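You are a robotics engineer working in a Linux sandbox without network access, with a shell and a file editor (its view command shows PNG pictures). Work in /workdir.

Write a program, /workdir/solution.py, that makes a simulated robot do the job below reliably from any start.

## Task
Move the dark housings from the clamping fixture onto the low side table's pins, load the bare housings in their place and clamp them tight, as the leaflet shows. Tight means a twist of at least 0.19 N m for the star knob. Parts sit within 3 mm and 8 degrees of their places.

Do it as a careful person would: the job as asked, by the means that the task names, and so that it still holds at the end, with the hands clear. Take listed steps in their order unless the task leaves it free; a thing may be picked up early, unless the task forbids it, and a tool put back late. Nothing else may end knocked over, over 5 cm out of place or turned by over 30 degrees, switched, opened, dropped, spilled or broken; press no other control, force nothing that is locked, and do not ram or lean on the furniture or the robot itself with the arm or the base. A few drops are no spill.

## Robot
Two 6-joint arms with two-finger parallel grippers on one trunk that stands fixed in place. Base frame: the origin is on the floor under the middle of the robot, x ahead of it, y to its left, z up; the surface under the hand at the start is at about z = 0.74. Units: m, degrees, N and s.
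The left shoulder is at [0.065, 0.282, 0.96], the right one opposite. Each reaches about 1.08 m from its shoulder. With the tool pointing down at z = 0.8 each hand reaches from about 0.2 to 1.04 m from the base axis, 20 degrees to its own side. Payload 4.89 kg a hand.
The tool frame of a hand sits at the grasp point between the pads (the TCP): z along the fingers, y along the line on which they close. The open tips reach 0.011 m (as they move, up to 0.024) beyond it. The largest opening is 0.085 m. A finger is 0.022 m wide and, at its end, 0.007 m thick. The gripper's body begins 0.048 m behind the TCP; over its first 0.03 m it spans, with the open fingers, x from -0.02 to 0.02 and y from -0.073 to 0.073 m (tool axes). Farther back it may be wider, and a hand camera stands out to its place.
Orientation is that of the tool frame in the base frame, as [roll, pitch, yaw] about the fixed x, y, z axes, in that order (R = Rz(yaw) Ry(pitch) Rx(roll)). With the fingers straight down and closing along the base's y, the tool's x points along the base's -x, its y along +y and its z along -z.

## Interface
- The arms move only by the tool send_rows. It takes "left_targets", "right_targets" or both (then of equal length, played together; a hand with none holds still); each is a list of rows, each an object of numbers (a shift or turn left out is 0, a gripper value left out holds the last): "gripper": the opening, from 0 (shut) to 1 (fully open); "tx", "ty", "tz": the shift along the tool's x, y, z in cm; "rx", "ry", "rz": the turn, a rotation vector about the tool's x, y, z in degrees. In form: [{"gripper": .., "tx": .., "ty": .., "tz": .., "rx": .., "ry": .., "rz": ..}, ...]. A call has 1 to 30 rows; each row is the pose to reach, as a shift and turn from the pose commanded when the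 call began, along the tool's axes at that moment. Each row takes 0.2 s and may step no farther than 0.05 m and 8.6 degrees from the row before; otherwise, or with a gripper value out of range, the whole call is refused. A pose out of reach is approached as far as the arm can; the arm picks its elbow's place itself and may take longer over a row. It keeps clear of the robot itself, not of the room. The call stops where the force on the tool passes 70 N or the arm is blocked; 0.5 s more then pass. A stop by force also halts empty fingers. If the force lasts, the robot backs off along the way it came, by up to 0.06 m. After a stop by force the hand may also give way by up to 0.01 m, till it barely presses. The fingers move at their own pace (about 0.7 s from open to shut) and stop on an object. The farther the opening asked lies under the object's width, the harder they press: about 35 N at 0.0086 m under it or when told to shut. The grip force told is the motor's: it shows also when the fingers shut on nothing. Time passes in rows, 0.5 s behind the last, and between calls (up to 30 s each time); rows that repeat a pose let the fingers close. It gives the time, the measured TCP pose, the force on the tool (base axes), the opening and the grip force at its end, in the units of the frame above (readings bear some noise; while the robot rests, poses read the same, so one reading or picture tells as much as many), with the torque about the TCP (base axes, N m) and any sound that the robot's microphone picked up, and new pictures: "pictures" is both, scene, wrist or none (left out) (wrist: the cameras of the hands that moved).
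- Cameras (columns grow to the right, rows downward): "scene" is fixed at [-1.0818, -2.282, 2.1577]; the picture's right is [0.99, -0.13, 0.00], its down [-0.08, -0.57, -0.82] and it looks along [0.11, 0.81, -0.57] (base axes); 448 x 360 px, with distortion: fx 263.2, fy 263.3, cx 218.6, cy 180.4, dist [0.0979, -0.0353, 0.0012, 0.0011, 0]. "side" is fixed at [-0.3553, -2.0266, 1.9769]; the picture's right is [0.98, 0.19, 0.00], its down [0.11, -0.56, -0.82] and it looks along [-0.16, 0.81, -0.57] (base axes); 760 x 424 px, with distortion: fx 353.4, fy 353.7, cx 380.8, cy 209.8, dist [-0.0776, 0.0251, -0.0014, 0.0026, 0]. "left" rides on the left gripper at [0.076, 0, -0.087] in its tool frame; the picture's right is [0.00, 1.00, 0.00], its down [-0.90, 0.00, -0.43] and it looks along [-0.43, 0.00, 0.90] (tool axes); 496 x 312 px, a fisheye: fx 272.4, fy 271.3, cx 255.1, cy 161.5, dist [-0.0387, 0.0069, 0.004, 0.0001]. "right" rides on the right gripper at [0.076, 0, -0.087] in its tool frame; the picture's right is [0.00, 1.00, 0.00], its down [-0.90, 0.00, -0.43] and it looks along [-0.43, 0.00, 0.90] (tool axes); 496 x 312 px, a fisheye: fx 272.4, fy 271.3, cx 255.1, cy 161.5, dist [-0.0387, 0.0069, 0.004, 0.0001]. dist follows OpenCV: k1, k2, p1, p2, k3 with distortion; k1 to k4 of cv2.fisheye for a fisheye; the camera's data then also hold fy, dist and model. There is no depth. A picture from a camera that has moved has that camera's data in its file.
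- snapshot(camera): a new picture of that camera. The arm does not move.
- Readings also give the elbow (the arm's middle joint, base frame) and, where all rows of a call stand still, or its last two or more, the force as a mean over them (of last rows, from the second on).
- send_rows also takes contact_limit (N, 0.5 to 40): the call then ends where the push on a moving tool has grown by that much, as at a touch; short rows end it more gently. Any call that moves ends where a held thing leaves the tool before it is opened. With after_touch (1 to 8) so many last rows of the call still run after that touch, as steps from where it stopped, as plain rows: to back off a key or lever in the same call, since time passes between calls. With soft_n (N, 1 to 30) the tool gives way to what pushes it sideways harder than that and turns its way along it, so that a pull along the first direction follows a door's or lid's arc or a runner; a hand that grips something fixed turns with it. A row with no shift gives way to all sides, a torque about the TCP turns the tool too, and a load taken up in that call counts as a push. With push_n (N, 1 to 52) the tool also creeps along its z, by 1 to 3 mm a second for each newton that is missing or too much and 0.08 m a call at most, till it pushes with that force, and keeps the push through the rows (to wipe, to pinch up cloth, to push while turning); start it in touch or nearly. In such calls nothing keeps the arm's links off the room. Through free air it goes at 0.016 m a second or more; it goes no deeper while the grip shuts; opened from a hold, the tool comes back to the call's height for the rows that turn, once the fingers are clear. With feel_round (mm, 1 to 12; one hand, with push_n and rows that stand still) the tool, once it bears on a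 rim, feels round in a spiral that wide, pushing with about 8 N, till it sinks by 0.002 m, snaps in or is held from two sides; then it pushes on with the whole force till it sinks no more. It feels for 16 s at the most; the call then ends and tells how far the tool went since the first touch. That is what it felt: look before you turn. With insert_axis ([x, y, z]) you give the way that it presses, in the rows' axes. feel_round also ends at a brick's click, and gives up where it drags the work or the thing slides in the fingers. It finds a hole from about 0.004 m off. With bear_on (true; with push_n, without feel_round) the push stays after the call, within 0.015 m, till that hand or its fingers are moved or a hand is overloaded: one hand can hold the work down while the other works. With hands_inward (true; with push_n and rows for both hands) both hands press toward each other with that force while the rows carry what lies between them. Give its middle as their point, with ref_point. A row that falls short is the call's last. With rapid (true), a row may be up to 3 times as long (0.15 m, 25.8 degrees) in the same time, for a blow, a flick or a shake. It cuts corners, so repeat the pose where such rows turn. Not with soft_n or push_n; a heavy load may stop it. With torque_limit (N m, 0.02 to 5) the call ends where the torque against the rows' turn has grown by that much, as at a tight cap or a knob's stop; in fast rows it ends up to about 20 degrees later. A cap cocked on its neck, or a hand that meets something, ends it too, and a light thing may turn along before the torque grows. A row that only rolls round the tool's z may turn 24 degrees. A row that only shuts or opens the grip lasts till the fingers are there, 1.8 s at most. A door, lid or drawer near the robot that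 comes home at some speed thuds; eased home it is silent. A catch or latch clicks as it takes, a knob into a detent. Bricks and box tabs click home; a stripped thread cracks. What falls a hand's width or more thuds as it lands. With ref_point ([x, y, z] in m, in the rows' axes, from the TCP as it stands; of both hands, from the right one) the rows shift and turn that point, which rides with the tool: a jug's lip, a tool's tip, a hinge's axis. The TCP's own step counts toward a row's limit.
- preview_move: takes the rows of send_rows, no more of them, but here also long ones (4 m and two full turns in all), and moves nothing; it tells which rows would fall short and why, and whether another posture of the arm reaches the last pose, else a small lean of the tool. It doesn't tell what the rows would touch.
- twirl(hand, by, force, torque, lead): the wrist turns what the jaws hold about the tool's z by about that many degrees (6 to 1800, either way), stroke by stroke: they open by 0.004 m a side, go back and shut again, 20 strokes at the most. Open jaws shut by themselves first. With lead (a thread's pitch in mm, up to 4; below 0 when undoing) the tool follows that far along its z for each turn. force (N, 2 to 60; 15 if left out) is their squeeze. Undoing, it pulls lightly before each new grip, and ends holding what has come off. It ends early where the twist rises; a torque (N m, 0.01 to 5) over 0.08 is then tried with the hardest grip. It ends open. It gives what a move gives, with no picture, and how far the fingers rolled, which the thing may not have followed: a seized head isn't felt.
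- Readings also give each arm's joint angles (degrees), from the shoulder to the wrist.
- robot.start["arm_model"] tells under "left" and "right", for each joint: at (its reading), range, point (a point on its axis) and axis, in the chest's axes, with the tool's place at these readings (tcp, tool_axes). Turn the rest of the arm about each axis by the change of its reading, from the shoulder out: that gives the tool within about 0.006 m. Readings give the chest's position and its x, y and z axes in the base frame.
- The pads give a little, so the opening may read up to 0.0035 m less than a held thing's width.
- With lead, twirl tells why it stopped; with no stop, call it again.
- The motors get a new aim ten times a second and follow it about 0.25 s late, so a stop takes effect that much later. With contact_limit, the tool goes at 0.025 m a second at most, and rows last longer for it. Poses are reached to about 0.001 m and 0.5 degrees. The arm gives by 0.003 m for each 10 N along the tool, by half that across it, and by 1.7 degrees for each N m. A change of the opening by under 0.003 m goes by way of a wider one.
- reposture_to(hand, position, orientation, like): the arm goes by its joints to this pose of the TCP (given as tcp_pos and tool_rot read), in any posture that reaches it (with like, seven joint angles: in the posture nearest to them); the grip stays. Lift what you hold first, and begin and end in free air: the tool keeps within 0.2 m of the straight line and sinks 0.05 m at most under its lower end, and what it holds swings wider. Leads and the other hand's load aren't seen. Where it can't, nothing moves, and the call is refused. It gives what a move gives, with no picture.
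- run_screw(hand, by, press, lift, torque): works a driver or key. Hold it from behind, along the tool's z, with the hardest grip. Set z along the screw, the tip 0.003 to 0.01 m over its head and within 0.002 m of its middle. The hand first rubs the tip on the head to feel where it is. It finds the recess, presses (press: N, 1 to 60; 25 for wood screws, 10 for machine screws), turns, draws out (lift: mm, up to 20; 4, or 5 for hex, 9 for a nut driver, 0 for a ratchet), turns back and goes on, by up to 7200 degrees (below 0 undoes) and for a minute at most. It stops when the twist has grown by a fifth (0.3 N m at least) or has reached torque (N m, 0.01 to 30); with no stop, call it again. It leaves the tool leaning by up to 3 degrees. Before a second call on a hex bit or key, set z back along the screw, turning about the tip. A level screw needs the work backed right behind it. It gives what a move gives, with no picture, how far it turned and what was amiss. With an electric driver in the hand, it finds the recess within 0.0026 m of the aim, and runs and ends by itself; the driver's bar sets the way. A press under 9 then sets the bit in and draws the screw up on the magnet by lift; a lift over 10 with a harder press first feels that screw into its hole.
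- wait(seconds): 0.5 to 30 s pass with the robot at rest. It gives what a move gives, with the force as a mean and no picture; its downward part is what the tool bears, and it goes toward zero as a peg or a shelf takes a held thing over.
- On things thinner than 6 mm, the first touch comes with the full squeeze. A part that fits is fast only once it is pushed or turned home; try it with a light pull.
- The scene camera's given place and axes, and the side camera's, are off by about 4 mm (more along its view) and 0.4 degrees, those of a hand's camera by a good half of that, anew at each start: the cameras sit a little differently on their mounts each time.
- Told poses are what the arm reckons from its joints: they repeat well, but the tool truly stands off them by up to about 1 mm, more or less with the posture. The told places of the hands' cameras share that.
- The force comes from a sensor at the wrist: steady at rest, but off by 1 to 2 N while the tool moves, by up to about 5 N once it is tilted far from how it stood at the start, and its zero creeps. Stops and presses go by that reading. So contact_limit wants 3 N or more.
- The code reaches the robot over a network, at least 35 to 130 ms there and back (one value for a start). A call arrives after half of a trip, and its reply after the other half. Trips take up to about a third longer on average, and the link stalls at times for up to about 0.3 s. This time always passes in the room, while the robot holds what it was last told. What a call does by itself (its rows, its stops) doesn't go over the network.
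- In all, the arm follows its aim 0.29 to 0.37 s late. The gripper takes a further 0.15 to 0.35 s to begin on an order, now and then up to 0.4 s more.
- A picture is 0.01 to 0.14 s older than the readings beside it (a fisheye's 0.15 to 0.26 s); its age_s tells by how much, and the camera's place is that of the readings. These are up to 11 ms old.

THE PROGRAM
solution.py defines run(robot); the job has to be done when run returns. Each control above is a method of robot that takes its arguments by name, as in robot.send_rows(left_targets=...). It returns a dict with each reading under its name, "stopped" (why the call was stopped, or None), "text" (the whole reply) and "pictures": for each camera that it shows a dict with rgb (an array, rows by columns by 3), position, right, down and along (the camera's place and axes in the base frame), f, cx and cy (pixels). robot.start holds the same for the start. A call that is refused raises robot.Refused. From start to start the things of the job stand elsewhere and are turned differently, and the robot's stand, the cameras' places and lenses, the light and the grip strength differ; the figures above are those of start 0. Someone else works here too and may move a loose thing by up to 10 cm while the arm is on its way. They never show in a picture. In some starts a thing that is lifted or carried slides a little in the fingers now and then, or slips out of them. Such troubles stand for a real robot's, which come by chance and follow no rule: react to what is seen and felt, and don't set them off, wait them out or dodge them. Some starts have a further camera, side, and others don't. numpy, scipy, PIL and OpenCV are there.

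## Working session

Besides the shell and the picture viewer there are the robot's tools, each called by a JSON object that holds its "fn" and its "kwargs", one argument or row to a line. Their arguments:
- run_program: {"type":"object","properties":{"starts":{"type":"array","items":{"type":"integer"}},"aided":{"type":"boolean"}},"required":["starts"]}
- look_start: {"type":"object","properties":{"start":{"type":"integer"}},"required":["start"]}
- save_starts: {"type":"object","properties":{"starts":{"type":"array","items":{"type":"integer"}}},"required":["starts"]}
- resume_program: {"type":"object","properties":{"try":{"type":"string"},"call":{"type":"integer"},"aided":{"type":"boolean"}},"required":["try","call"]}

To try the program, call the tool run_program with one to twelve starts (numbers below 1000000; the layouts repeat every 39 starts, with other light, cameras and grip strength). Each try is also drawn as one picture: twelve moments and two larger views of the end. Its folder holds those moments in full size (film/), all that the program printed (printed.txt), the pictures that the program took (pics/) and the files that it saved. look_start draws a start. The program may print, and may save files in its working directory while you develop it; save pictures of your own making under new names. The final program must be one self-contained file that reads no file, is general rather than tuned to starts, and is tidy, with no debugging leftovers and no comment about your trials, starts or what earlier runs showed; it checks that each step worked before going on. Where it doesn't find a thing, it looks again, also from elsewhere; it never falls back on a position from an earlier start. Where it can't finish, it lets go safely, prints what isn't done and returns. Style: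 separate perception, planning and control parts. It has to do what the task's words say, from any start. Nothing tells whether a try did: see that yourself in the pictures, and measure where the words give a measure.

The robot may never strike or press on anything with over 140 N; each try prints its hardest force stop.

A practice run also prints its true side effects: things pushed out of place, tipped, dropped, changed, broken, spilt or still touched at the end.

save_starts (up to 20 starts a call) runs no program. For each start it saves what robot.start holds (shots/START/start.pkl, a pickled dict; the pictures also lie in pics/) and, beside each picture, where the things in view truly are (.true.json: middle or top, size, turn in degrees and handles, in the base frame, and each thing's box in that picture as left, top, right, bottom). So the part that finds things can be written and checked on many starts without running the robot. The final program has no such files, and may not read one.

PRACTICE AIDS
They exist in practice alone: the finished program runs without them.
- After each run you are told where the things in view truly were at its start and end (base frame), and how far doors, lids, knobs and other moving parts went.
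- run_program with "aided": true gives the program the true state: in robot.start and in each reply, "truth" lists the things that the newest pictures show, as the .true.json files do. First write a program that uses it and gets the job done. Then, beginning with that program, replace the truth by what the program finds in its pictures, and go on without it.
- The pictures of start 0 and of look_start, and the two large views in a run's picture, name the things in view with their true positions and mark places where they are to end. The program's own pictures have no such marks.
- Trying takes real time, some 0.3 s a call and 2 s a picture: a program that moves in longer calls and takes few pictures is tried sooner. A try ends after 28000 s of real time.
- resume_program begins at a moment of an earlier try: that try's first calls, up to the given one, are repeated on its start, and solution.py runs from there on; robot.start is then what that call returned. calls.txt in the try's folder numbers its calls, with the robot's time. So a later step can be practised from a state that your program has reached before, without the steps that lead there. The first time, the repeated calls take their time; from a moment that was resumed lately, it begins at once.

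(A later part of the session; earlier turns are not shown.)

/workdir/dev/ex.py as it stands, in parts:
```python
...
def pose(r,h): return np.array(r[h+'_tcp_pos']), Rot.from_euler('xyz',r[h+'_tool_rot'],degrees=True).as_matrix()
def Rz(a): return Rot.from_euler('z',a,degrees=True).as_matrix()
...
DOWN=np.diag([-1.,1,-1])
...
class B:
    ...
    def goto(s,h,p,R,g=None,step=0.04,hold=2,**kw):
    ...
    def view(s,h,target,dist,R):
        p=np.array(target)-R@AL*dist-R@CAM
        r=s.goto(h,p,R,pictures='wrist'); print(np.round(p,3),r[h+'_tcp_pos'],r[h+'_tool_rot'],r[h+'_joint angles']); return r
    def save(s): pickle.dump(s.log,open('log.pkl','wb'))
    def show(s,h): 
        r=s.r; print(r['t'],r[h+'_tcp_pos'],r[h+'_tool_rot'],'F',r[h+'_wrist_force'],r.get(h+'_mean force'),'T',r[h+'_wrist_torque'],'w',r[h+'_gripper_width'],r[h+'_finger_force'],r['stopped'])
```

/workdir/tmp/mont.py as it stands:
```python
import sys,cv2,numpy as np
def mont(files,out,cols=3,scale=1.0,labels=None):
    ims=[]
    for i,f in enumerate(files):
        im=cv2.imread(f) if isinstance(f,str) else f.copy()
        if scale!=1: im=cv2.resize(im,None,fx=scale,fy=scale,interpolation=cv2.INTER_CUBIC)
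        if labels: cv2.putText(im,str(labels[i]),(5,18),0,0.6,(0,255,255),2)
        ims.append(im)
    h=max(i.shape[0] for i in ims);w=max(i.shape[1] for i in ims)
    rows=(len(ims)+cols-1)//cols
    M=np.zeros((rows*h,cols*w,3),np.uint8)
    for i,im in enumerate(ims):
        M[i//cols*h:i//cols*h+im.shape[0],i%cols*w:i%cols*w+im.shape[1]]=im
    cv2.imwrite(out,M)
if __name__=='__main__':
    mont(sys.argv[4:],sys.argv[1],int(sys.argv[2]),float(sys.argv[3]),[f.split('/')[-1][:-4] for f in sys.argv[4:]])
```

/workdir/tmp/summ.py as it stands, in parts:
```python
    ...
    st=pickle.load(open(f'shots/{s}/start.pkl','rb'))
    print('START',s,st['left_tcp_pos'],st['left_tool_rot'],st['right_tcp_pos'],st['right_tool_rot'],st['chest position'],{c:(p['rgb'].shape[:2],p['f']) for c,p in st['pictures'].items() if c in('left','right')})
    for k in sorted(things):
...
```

View /workdir/tmp/a.png

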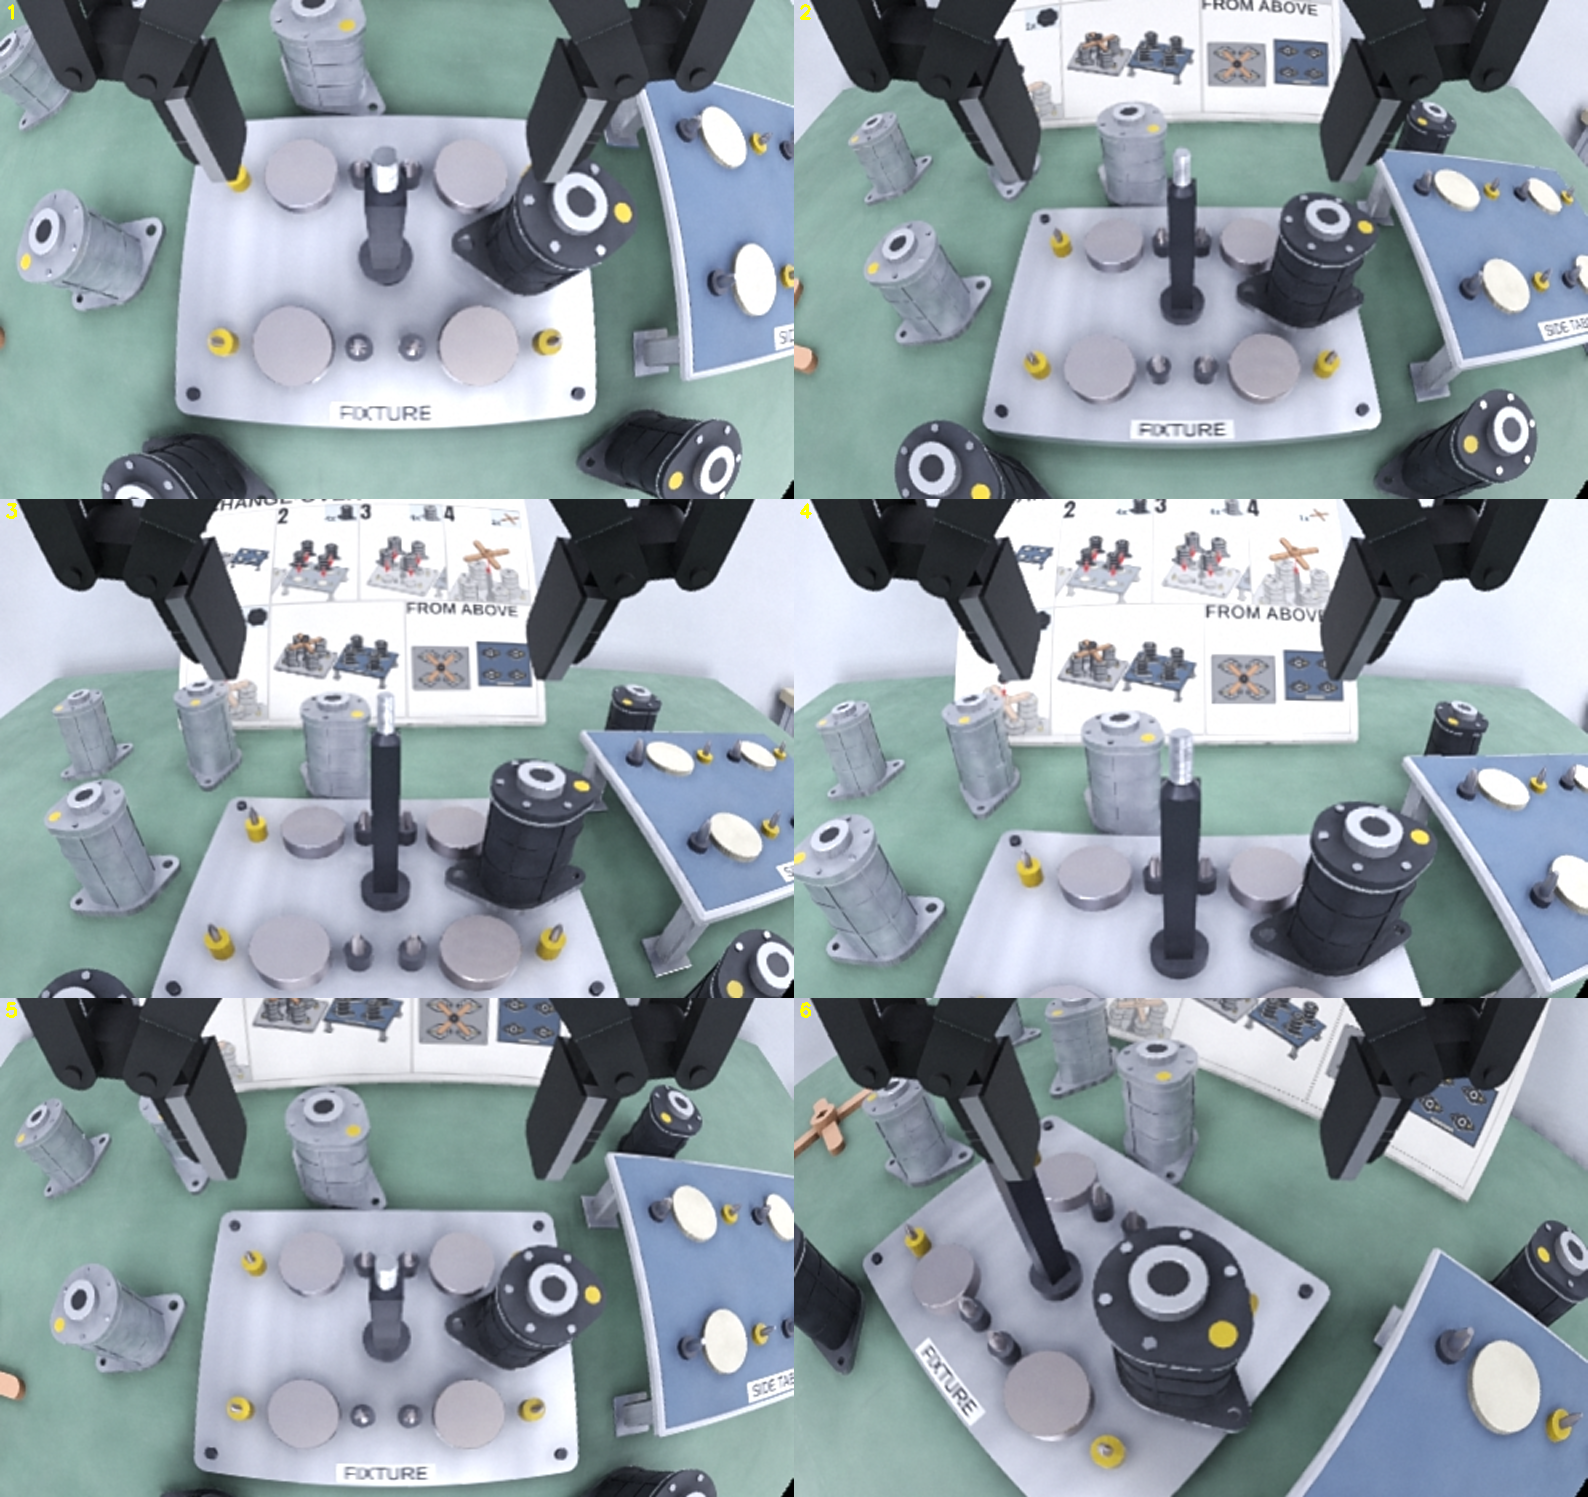

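View /workdir/tmp/b.png

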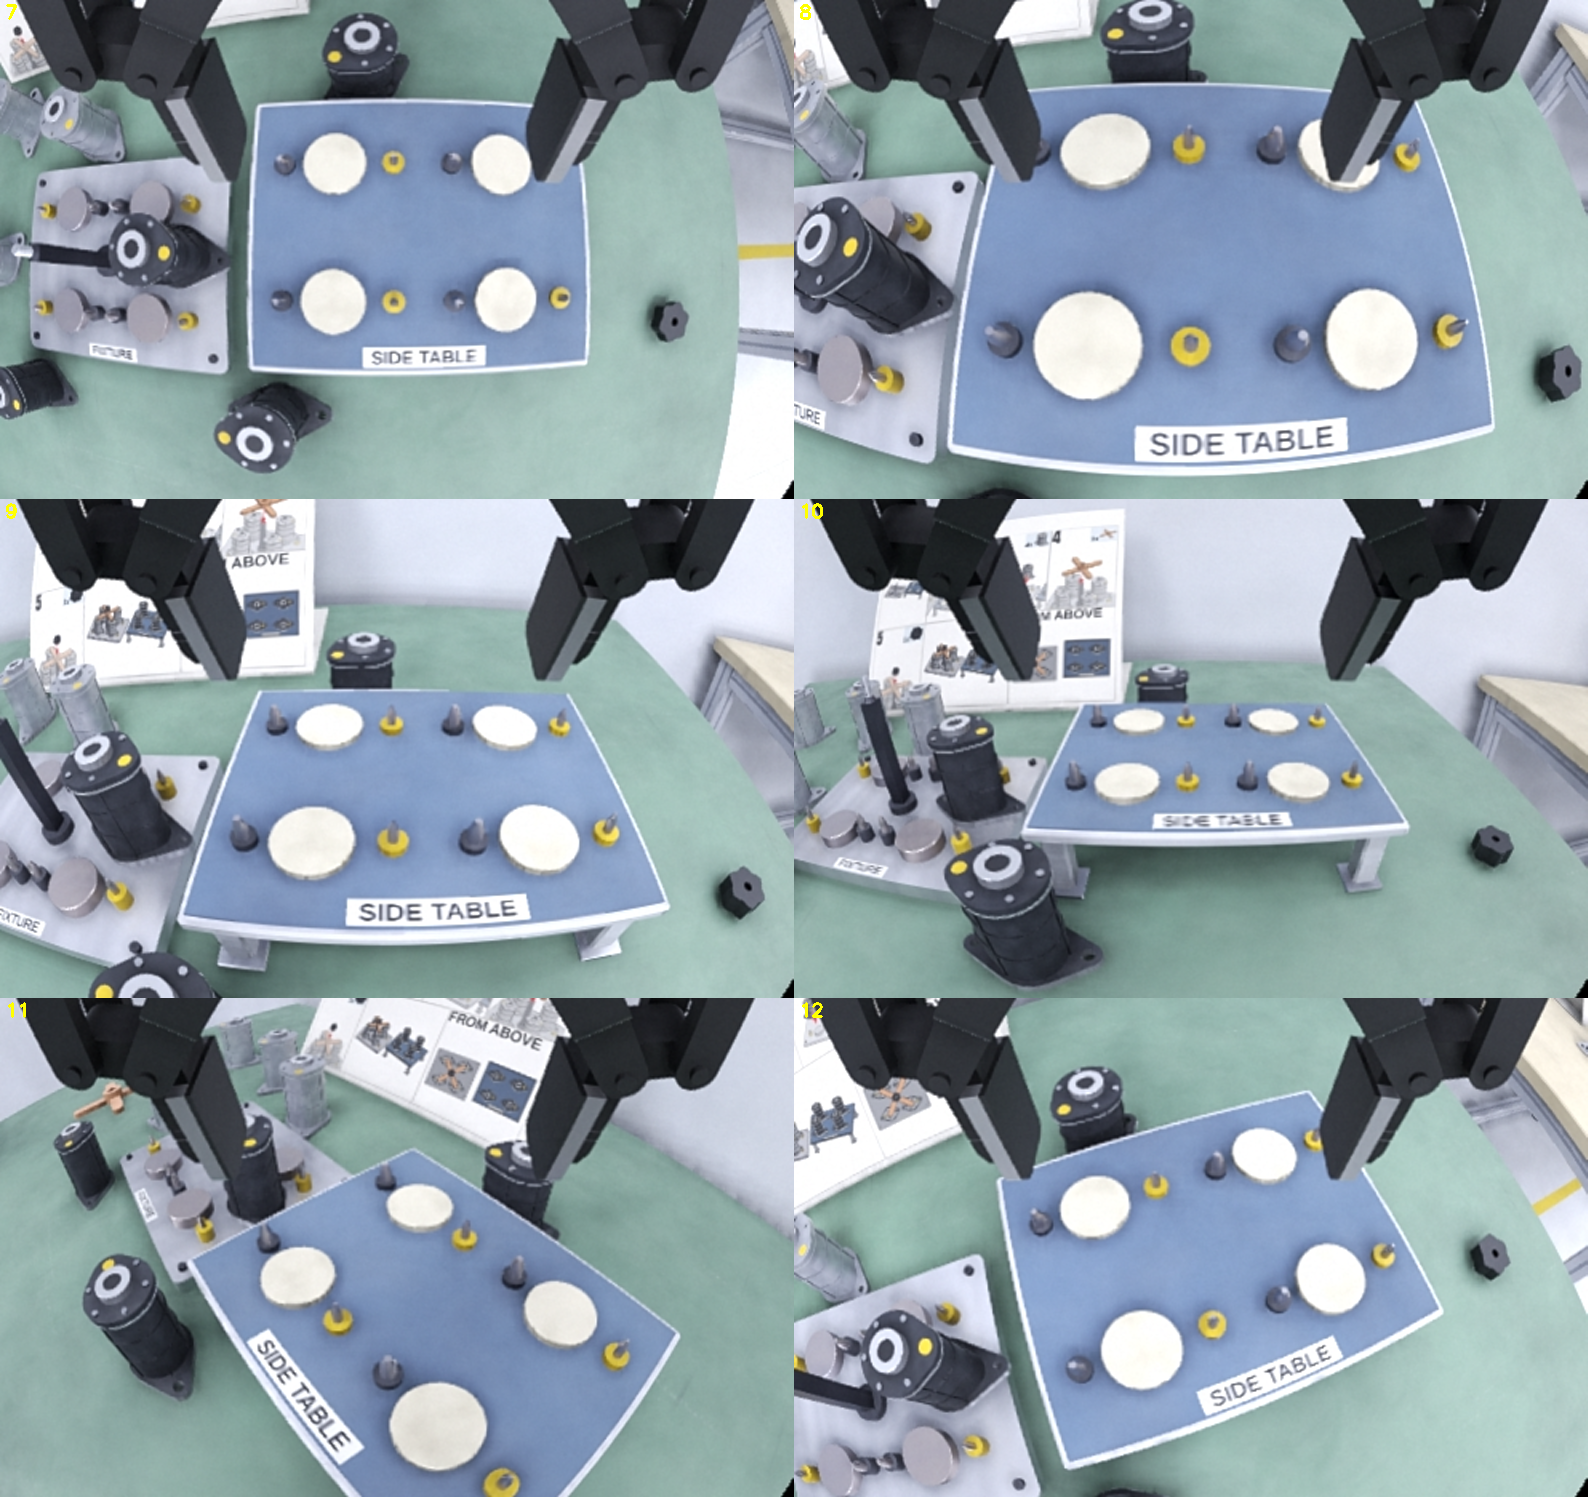

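View /workdir/tmp/c.png

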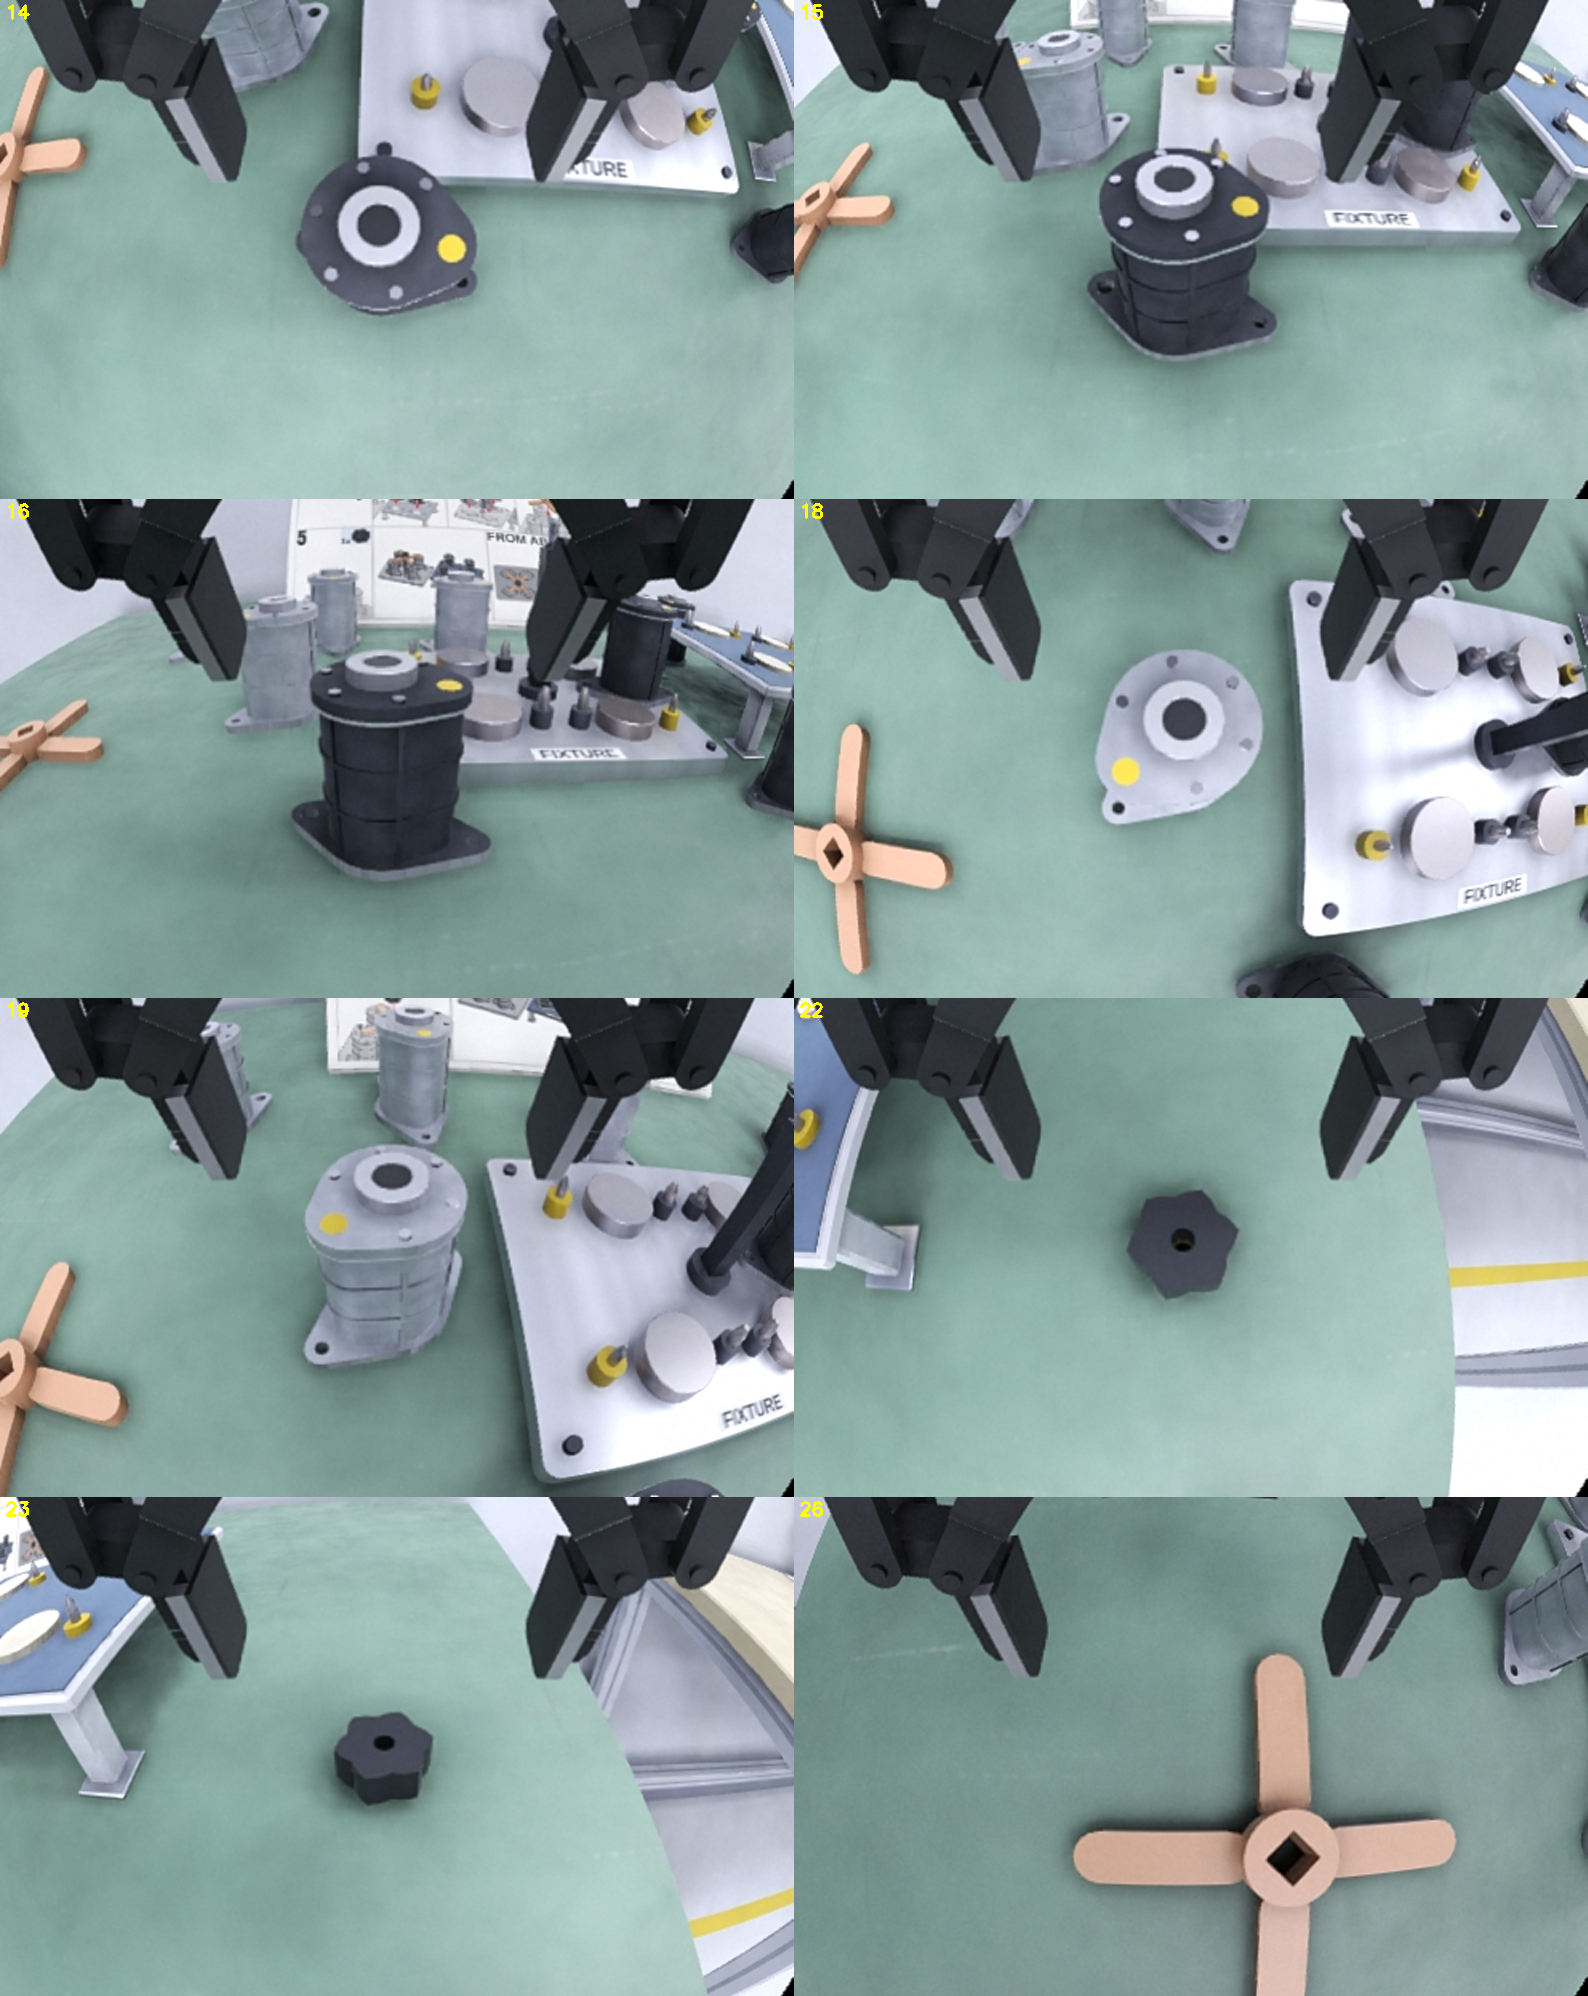

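```bash
cd /workdir
cat > dev/cam.py <<'E'
import numpy as np, cv2, pickle
from scipy.spatial.transform import Rotation as Rot
class Cam:
    def __init__(s,p,dx=None):
        s.rgb=p['rgb']; s.pos=np.array(p['position'],float)
        R=np.array([p['right'],p['down'],p['along']],float).T
        u,_,vt=np.linalg.svd(R); s.R=u@vt
        s.f=np.array([p['f'],p['fy']]); s.c=np.array([p['cx'],p['cy']]); s.k=np.array(p['dist'])
        s.pos0,s.R0=s.pos,s.R
        if dx is not None: s.set(dx)
    def set(s,dx):
        s.pos=s.pos0+s.R0@dx[:3]; s.R=s.R0@Rot.from_rotvec(dx[3:6]).as_matrix()
    def proj(s,P):
        q=(np.asarray(P)-s.pos)@s.R
        r=np.hypot(q[...,0],q[...,1])+1e-12; t=np.arctan2(r,q[...,2]); t2=t*t; k=s.k
        d=t*(1+t2*(k[0]+t2*(k[1]+t2*(k[2]+t2*k[3]))))
        return q[...,:2]*(d/r)[...,None]*s.f+s.c
    def ray(s,uv):
        m=(np.asarray(uv,float)-s.c)/s.f; d=np.linalg.norm(m,axis=-1)+1e-12; t=d.copy(); k=s.k
        for _ in range(8):
            t2=t*t; t=d/(1+t2*(k[0]+t2*(k[1]+t2*(k[2]+t2*k[3]))))
        return np.concatenate([m*(np.sin(t)/d)[...,None],np.cos(t)[...,None]],-1)@s.R.T
    def hit(s,uv,z):
        r=s.ray(uv); return s.pos+r*((z-s.pos[2])/r[...,2])[...,None]
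    def plane(s,o,ex,ey,w,h,res):
        a=(np.arange(int(w/res))+.5)*res-w/2; b=(np.arange(int(h/res))+.5)*res-h/2
        P=np.array(o)+a[None,:,None]*np.array(ex)+b[:,None,None]*np.array(ey)
        uv=s.proj(P).astype(np.float32)
        return cv2.remap(s.rgb,uv[...,0],uv[...,1],cv2.INTER_CUBIC)
def views(path):
    L=pickle.load(open(path,'rb')); out=[]
    for r in L:
        for c,p in r.get('pictures',{}).items():
            v=Cam(p); v.hand=c; v.r=r; out.append(v)
    return out
def grid(im,res,step=0.005):
    im=im[...,::-1].copy(); h,w=im.shape[:2]; o=im.copy()
    for i in range(-60,61):
        x=int(round(w/2+i*step/res)); y=int(round(h/2+i*step/res)); c=(0,0,255) if i==0 else ((255,255,0) if i%2==0 else (255,128,0))
        cv2.line(o,(x,0),(x,h),c,1); cv2.line(o,(0,y),(w,y),c,1)
    im=cv2.addWeighted(im,.8,o,.2,0)
    for i in range(-60,61,2):
        x=int(round(w/2+i*step/res)); y=int(round(h/2+i*step/res))
        cv2.putText(im,str(int(round(i*step*1000))),(x-8,h-4),0,.35,(0,255,255),1); cv2.putText(im,str(int(round(-i*step*1000))),(2,y+3),0,.35,(0,255,255),1)
    return im
E
cat > tmp/m1.py <<'E'
import sys; sys.path[:0]=['dev','tmp']
from cam import *; from mont import mont
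from scipy.optimize import least_squares
V=views('runs/005_start0/log.pkl')
# yellow dots triangulation + hand-eye
def yb(v):
    im=v.rgb.astype(float); y=(np.minimum(im[...,0],im[...,1])-im[...,2])/(im.max(-1)+20)
    m=(y>0.25).astype(np.uint8); n,l,st,ce=cv2.connectedComponentsWithStats(m)
    out=[]
    for i in range(1,n):
        if st[i,4]<6: continue
        mm=cv2.dilate((l==i).astype(np.uint8),np.ones((3,3)))>0
        yy=np.clip(np.minimum(im[...,0],im[...,1])-im[...,2],0,None)*mm; yy=np.minimum(yy,np.median(yy[l==i]))
        ys,xs=np.nonzero(mm); w=yy[ys,xs]; out.append([(xs*w).sum()/w.sum(),(ys*w).sum()/w.sum()])
    return np.array(out)
H=[t for t in V[0].r['truth'] if 'housing' in t['name']]
H=list({tuple(t['centre']):t for v in V for t in v.r['truth'] if 'housing' in t['name']}.values())
P0=np.array([np.array(t['centre'])+[.024*np.cos(np.radians(t['yaw'])),.024*np.sin(np.radians(t['yaw'])),.036] for t in H])
obs=[]
for i,v in enumerate(V):
    if v.hand!='right': continue
    b=yb(v)
    if not len(b): continue
    for j,p in enumerate(P0):
        d=np.linalg.norm(b-v.proj(p),axis=1); k=d.argmin()
        if d[k]*np.linalg.norm(p-v.pos)/272<0.007: obs.append((i,j,b[k]))
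print(len(obs))
def res(x):
    for v in V: v.set(x[:6])
    P=x[6:].reshape(-1,3)
    return np.concatenate([V[i].proj(P[j])-b for i,j,b in obs])
s=least_squares(res,np.r_[np.zeros(6),P0.ravel()],loss='soft_l1',f_scale=.4,x_scale=1e-3)
print(s.x[:3]*1000,np.degrees(s.x[3:6]),np.median(abs(res(s.x))))
r=res(s.x).reshape(-1,2)
for i in range(25): 
    m=[k for k,o in enumerate(obs) if o[0]==i]
    if m: print(i,len(m),np.round(np.median(r[m],0),2),np.round(np.median(abs(r[m]-np.median(r[m],0)),0),2))
for t,p in zip(H,s.x[6:].reshape(-1,3)):
    d=p-t['centre']; a=np.radians(t['yaw']); print(t['name'],np.round([d[0]*np.cos(a)+d[1]*np.sin(a),-d[0]*np.sin(a)+d[1]*np.cos(a),d[2]],4))
np.save('tmp/he0.npy',s.x[:6])
E
python3 tmp/m1.py; python3 -c "
import pickle
for s in range(0,39,6):
    st=pickle.load(open(f'shots/{s}/start.pkl','rb'))
    for c in('left','right'):
        p=st['pictures'][c]; print(s,c,p['f'],p['fy'],p['cx'],p['cy'],p['dist'],list(st['pictures']))
"
```

```text
73
[-0.47743435  1.03121339 -1.06527629] [-0.26900545  0.30145972  0.00629852] 0.12254693343722067
0 6 [ 0.16 -0.13] [0.05 0.08]
1 4 [-0.11  0.06] [0.07 0.05]
2 6 [0.01 0.18] [0.05 0.03]
3 5 [-0.15 -0.15] [0.11 0.07]
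4 5 [-0.06  0.06] [0.02 0.07]
5 4 [ 0.13 -0.22] [0.03 0.04]
6 3 [-0.15  0.1 ] [0.17 0.17]
7 5 [0.2  0.13] [0.13 0.04]
8 3 [-0.07 -0.05] [0.03 0.03]
9 3 [-0.2  -0.11] [0.01 0.07]
10 2 [-0.04  0.28] [0.05 0.02]
11 3 [0.25 0.12] [0.03 0.04]
12 3 [-0.06  0.12] [0.18 0.08]
13 3 [0.1  0.06] [0.01 0.3 ]
14 1 [-0.01  0.2 ] [0. 0.]
15 2 [-0.02 -0.14] [0.09 0.03]
16 1 [0.01 0.04] [0. 0.]
17 6 [-0.12 -0.02] [0.07 0.06]
18 1 [ 0.24 -0.14] [0. 0.]
19 2 [-0.12  0.09] [0.09 0.07]
20 5 [0.21 0.07] [0.03 0.01]
small bare housing [0.0217 0.0001 0.0352]
small dark housing [ 0.0219 -0.0008  0.0348]
small bare housing [0.0117 0.0333 0.0596]
small dark housing [ 0.0233 -0.0011  0.0351]
small bare housing [0.0227 0.0006 0.0352]
small dark housing [0.0226 0.0014 0.035 ]
small bare housing [ 0.0221 -0.0007  0.0352]
small dark housing [0.0224 0.0008 0.0351]
0 left 272.4 271.3 255.1 161.5 [-0.0387  0.0069  0.004   0.0001] ['scene', 'right', 'left', 'side']
0 right 272.4 271.3 255.1 161.5 [-0.0387  0.0069  0.004   0.0001] ['scene', 'right', 'left', 'side']
6 left 272.4 271.3 255.1 161.5 [-0.0387  0.0069  0.004   0.0001] ['scene', 'right', 'left', 'side']
6 right 272.4 271.3 255.1 161.5 [-0.0387  0.0069  0.004   0.0001] ['scene', 'right', 'left', 'side']
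12 left 272.4 271.3 255.1 161.5 [-0.0387  0.0069  0.004   0.0001] ['scene', 'right', 'left', 'side']
12 right 272.4 271.3 255.1 161.5 [-0.0387  0.0069  0.004   0.0001] ['scene', 'right', 'left', 'side']
18 left 272.4 271.3 255.1 161.5 [-0.0387  0.0069  0.004   0.0001] ['scene', 'right', 'left', 'side']
18 right 272.4 271.3 255.1 161.5 [-0.0387  0.0069  0.004   0.0001] ['scene', 'right', 'left', 'side']
24 left 272.4 271.3 255.1 161.5 [-0.0387  0.0069  0.004   0.0001] ['scene', 'right', 'left', 'side']
24 right 272.4 271.3 255.1 161.5 [-0.0387  0.0069  0.004   0.0001] ['scene', 'right', 'left', 'side']
30 left 272.4 271.3 255.1 161.5 [-0.0387  0.0069  0.004   0.0001] ['scene', 'right', 'left', 'side']
30 right 272.4 271.3 255.1 161.5 [-0.0387  0.0069  0.004   0.0001] ['scene', 'right', 'left', 'side']
36 left 272.4 271.3 255.1 161.5 [-0.0387  0.0069  0.004   0.0001] ['scene', 'right', 'left', 'side']
36 right 272.4 271.3 255.1 161.5 [-0.0387  0.0069  0.004   0.0001] ['scene', 'right', 'left', 'side']
```

```bash
cd /workdir; cat > tmp/m2.py <<'E'
import sys; sys.path[:0]=['dev','tmp']
from cam import *; from mont import mont
V=views('runs/005_start0/log.pkl'); he=np.load('tmp/he0.npy')
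for v in V:
    if v.hand=='right': v.set(he)
def ax(a): a=np.radians(a); return np.array([np.cos(a),np.sin(a),0]),np.array([-np.sin(a),np.cos(a),0])
Z=np.array([0,0,1.]); r=0.0002
ims=[]
ex,ey=ax(130); c=np.array([0.571,0.086,0])
ims.append(grid(V[18].plane(c+Z*0.817,ex,-ey,.11,.1,r),r))
ims.append(grid(V[19].plane(c+Z*0.746,ex,-ey,.11,.1,r),r))
ex,ey=ax(-105); c=np.array([0.438,0.011,0])
ims.append(grid(V[14].plane(c+Z*0.824,ex,-ey,.11,.1,r),r))
ims.append(grid(V[15].plane(c+Z*0.746,ex,-ey,.11,.1,r),r))
ims.append(grid(V[16].plane(c+Z*0.78,ex,-Z,.11,.1,r),r))
ims.append(grid(V[22].plane([0.515,-0.628,0.76],[0,-1,0],[-1,0,0],.055,.05,r/2),r/2))
mont(ims,'tmp/a.png',3)
E
python3 tmp/m2.py
```

```text
(no output)
```

View /workdir/tmp/a.png

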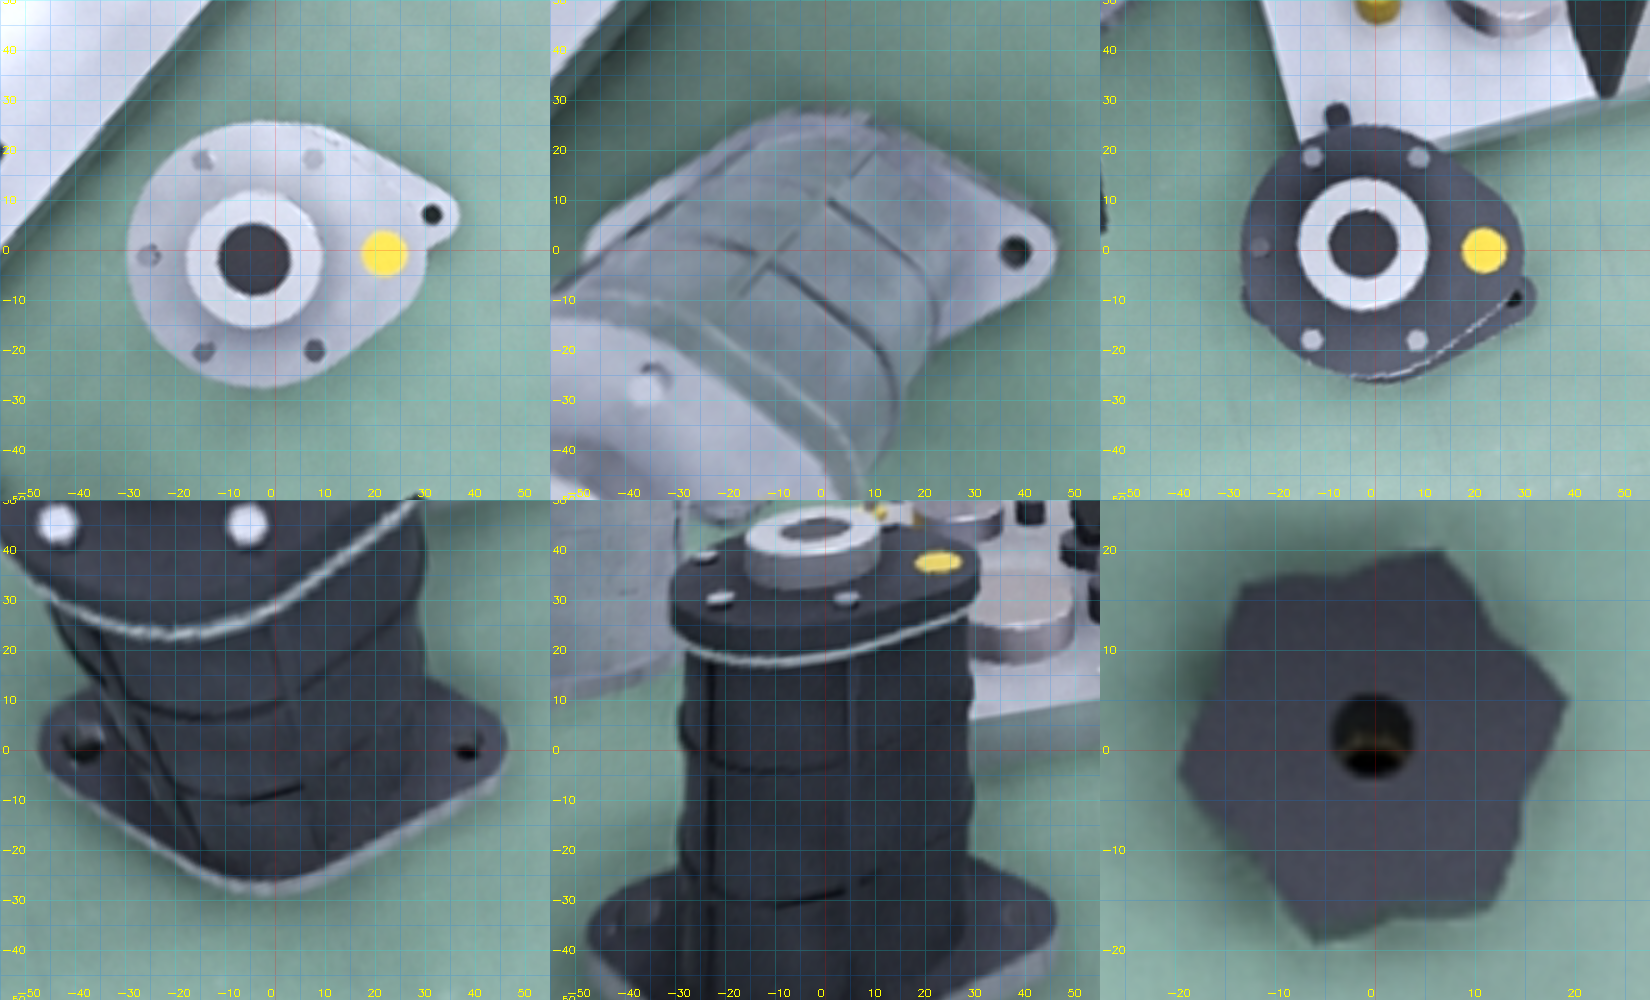

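```bash
cd /workdir; cat > tmp/m3.py <<'E'
import sys; sys.path[:0]=['dev','tmp']
from cam import *; from mont import mont
from scipy.optimize import least_squares
V=views('runs/005_start0/log.pkl'); he=np.load('tmp/he0.npy')
for v in V:
    if v.hand=='right': v.set(he)
def un(i,x,y,k):  # montage coords -> pixel
    x-=(k%2)*794; y-=(k//2)*499
    return np.array([495-(x+.5)/1.6+.5,311-(y+.5)/1.6+.5])
def tri(l,base):
    A=np.zeros((3,3));b=np.zeros(3)
    for i,x,y in l:
        r=V[i].ray(un(i,x,y,i-base)); M=np.eye(3)-np.outer(r,r); A+=M;b+=M@V[i].pos
    return np.round(np.linalg.solve(A,b),4)
print('pad nl',tri([(1,292,345),(2,1100,366),(3,289,945),(5,303,1412),(6,945,1279)],1))
print('pad nr',tri([(1,479,345),(2,1264,366),(3,480,945),(5,468,1413),(6,1046,1393)],1))
print('pad fl',tri([(1,301,172),(2,1113,241),(3,312,827),(4,1094,872),(5,310,1262)],1))
print('corner screw nl',tri([(1,193,394),(2,1001,410),(5,211,1453),(6,877,1258)],1))
print('corner screw fr',tri([(5,539,1225),(6,1305,1291)],1))
print('stud top',tri([(1,385,155),(2,1182,152),(3,386,694),(4,1181,733),(5,386,1264)],1))
print('side nl',tri([(7,333,301),(8,1088,344),(9,311,841),(10,1127,781),(11,297,1275),(12,1142,1349)],7))
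print('side nr',tri([(7,505,299),(8,1372,338),(9,540,838),(10,1298,779),(11,438,1425),(12,1331,1278)],7))
print('side fl',tri([(7,335,163),(8,1105,149),(9,329,724),(10,1138,719),(11,419,1207),(12,1095,1206)],7))
print('side fr',tri([(9,504,724),(10,1273,719),(11,560,1313),(12,1264,1154)],7))
print('side c nl',tri([(7,249,368),(8,949,444),(9,181,914),(10,1023,827)],7))
print('side c nr',tri([(7,587,363),(8,1494,428),(9,668,906),(10,1409,826),(12,1442,1312)],7))
print('side c fr',tri([(9,569,693),(10,1339,703),(11,679,1335),(12,1311,1091)],7))
print('side c fl',tri([(7,257,104),(9,260,691),(11,412,1149),(12,998,1181)],7))
Z=np.array([0,0,1.]); r=0.0002
X=np.array([1.,0,0]);Y=np.array([0,1.,0])
ims=[]
ims.append(grid(V[3].plane([0.525,-0.048,0.77],-Y,-Z,.11,.06,r),r))
ims.append(grid(V[1].plane([0.525,-0.048,0.766],-Y,-X,.11,.06,r),r))
ims.append(grid(V[9].plane([0.535,-0.31,0.82],-Y,-Z,.11,.06,r),r))
ims.append(grid(V[8].plane([0.535,-0.31,0.81],-Y,-X,.11,.06,r),r))
ims.append(grid(V[4].plane([0.575,-0.1,0.87],-Y,-Z,.11,.07,r),r))
ims.append(grid(V[5].plane([0.575,-0.1,0.88],-Y,-X,.055,.035,r/2),r/2))
mont(ims,'tmp/a.png',2)
E
python3 tmp/m3.py
```

```text
pad nl [ 0.5268 -0.0503  0.7623]
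pad nr [ 0.5263 -0.1498  0.7646]
pad fl [ 0.6263 -0.05    0.7636]
corner screw nl [0.494  0.0117 0.7559]
corner screw fr [ 0.6575 -0.2122  0.7569]
stud top [ 0.5758 -0.1001  0.8841]
side nl [ 0.5479 -0.3234  0.807 ]
side nr [ 0.5478 -0.4411  0.8073]
side fl [ 0.6432 -0.3235  0.8078]
side fr [ 0.6429 -0.4409  0.8086]
side c nl [ 0.4991 -0.2627  0.8043]
side c nr [ 0.4971 -0.5087  0.8019]
side c fr [ 0.6902 -0.5114  0.8051]
side c fl [ 0.6945 -0.2615  0.8012]
```

View /workdir/tmp/a.png

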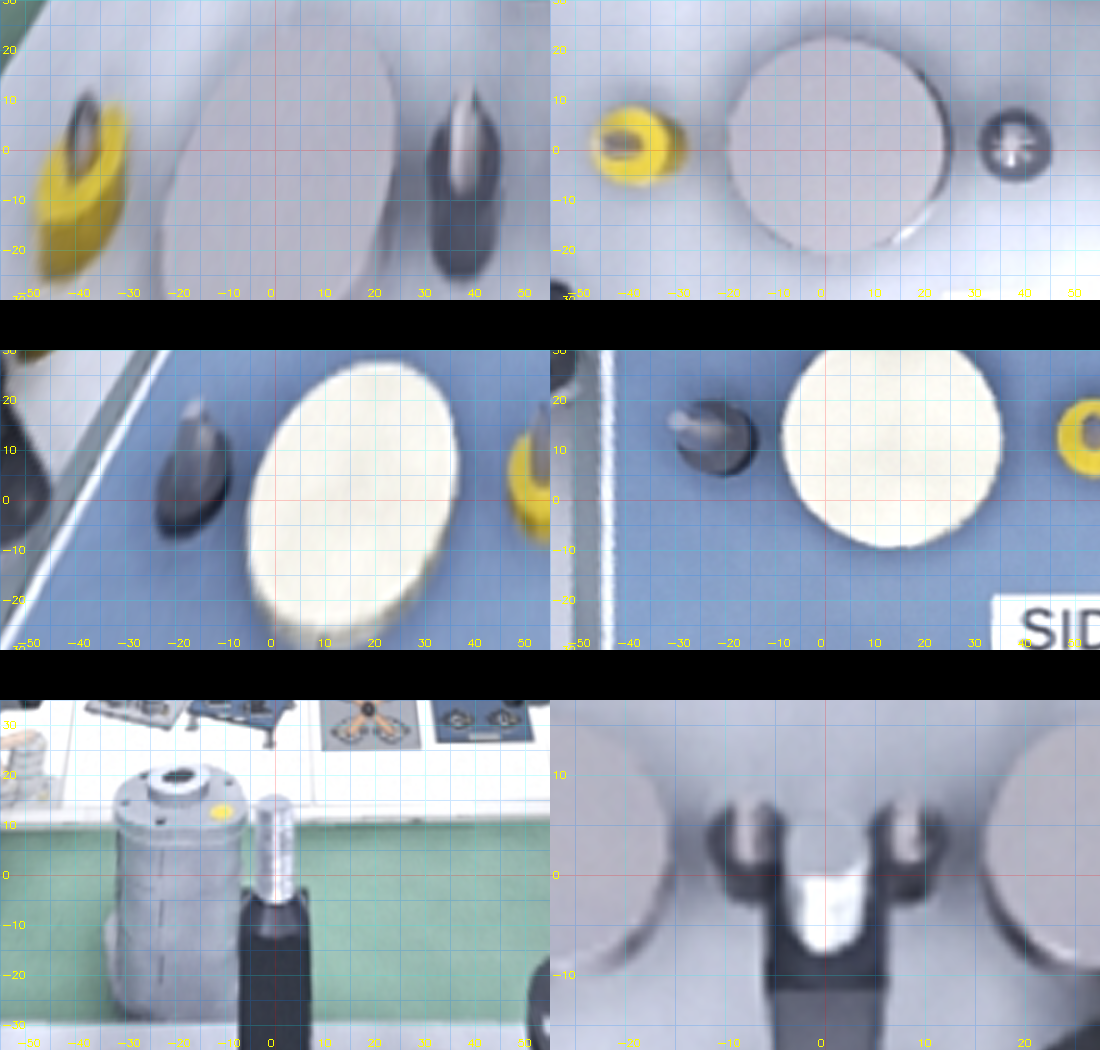

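```bash
cd /workdir
cat > solution.py <<'E'
import sys; sys.path.insert(0,'/workdir/dev')
from ex import *
def run(robot):
    b=B(robot); h='right'
    b.goto('left',[0.45,0.55,1.15],DOWN)
    def U(a): return np.array([np.cos(np.radians(a)),np.sin(np.radians(a)),0])
    def T(a): return Rz(a)@DOWN
    Z=np.array([0,0,1.])
    def turn(p,a0,a1):
        n=int(abs(a1-a0)/150)+1
        for i in range(1,n+1): b.goto(h,p,T(a0+(a1-a0)*i/n))
    cur=[0]
    def move(c,yaw,psi,pad,tyaw,tpsi,dz=0.065,err=(0,0,0)):
        p=np.array(c)-U(yaw)*0.002+Z*(dz-0.042)
        turn([p[0],p[1],1.0],cur[0],psi)
        b.goto(h,p+Z*0.07,T(psi),pictures='wrist'); b.show(h)
        b.goto(h,p,T(psi),step=0.02,pictures='wrist'); b.show(h)
        b.goto(h,p,T(psi),g=0,hold=5,pictures='wrist'); b.show(h)
        b.goto(h,[p[0],p[1],0.98],T(psi),step=0.03,hold=4,pictures='wrist'); b.show(h)
        q=np.array(pad)+Z*dz+err
        turn([q[0],q[1],0.98],psi,tpsi); cur[0]=tpsi
        b.goto(h,q+Z*0.05,T(tpsi),step=0.02,pictures='wrist'); b.show(h)
        b.goto(h,q+Z*0.02,T(tpsi),step=0.02); b.show(h)
        b.goto(h,q-Z*0.004,T(tpsi),step=0.003,contact_limit=10,pictures='wrist'); b.show(h); print('short',b.r[h+'_tcp_pos'][2]-q[2])
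        p,R=pose(b.r,h)
        b.goto(h,p,R,g=0.85,hold=4); b.show(h)
        b.goto(h,[p[0],p[1],1.0],R,pictures='wrist'); b.show(h)
        print([t for t in b.r['truth'] if np.linalg.norm(np.array(t['centre'][:2])-q[:2])<0.03])
    move([0.446,-0.266,0.782],91,91,[0.5475,-0.323,0.808],-90,-90)
    move([0.58,-0.184,0.796],-95,85,[0.6425,-0.323,0.808],-90,90,err=(0.0015,0,0))
    move([0.571,0.086,0.782],130,130,[0.525,-0.05,0.766],90,90)
    move([0.707,-0.061,0.782],-129,51,[0.625,-0.05,0.766],90,-90,dz=0.055,err=(0,0.0015,0))
    b.save()
E
```

```text
(no output)
```

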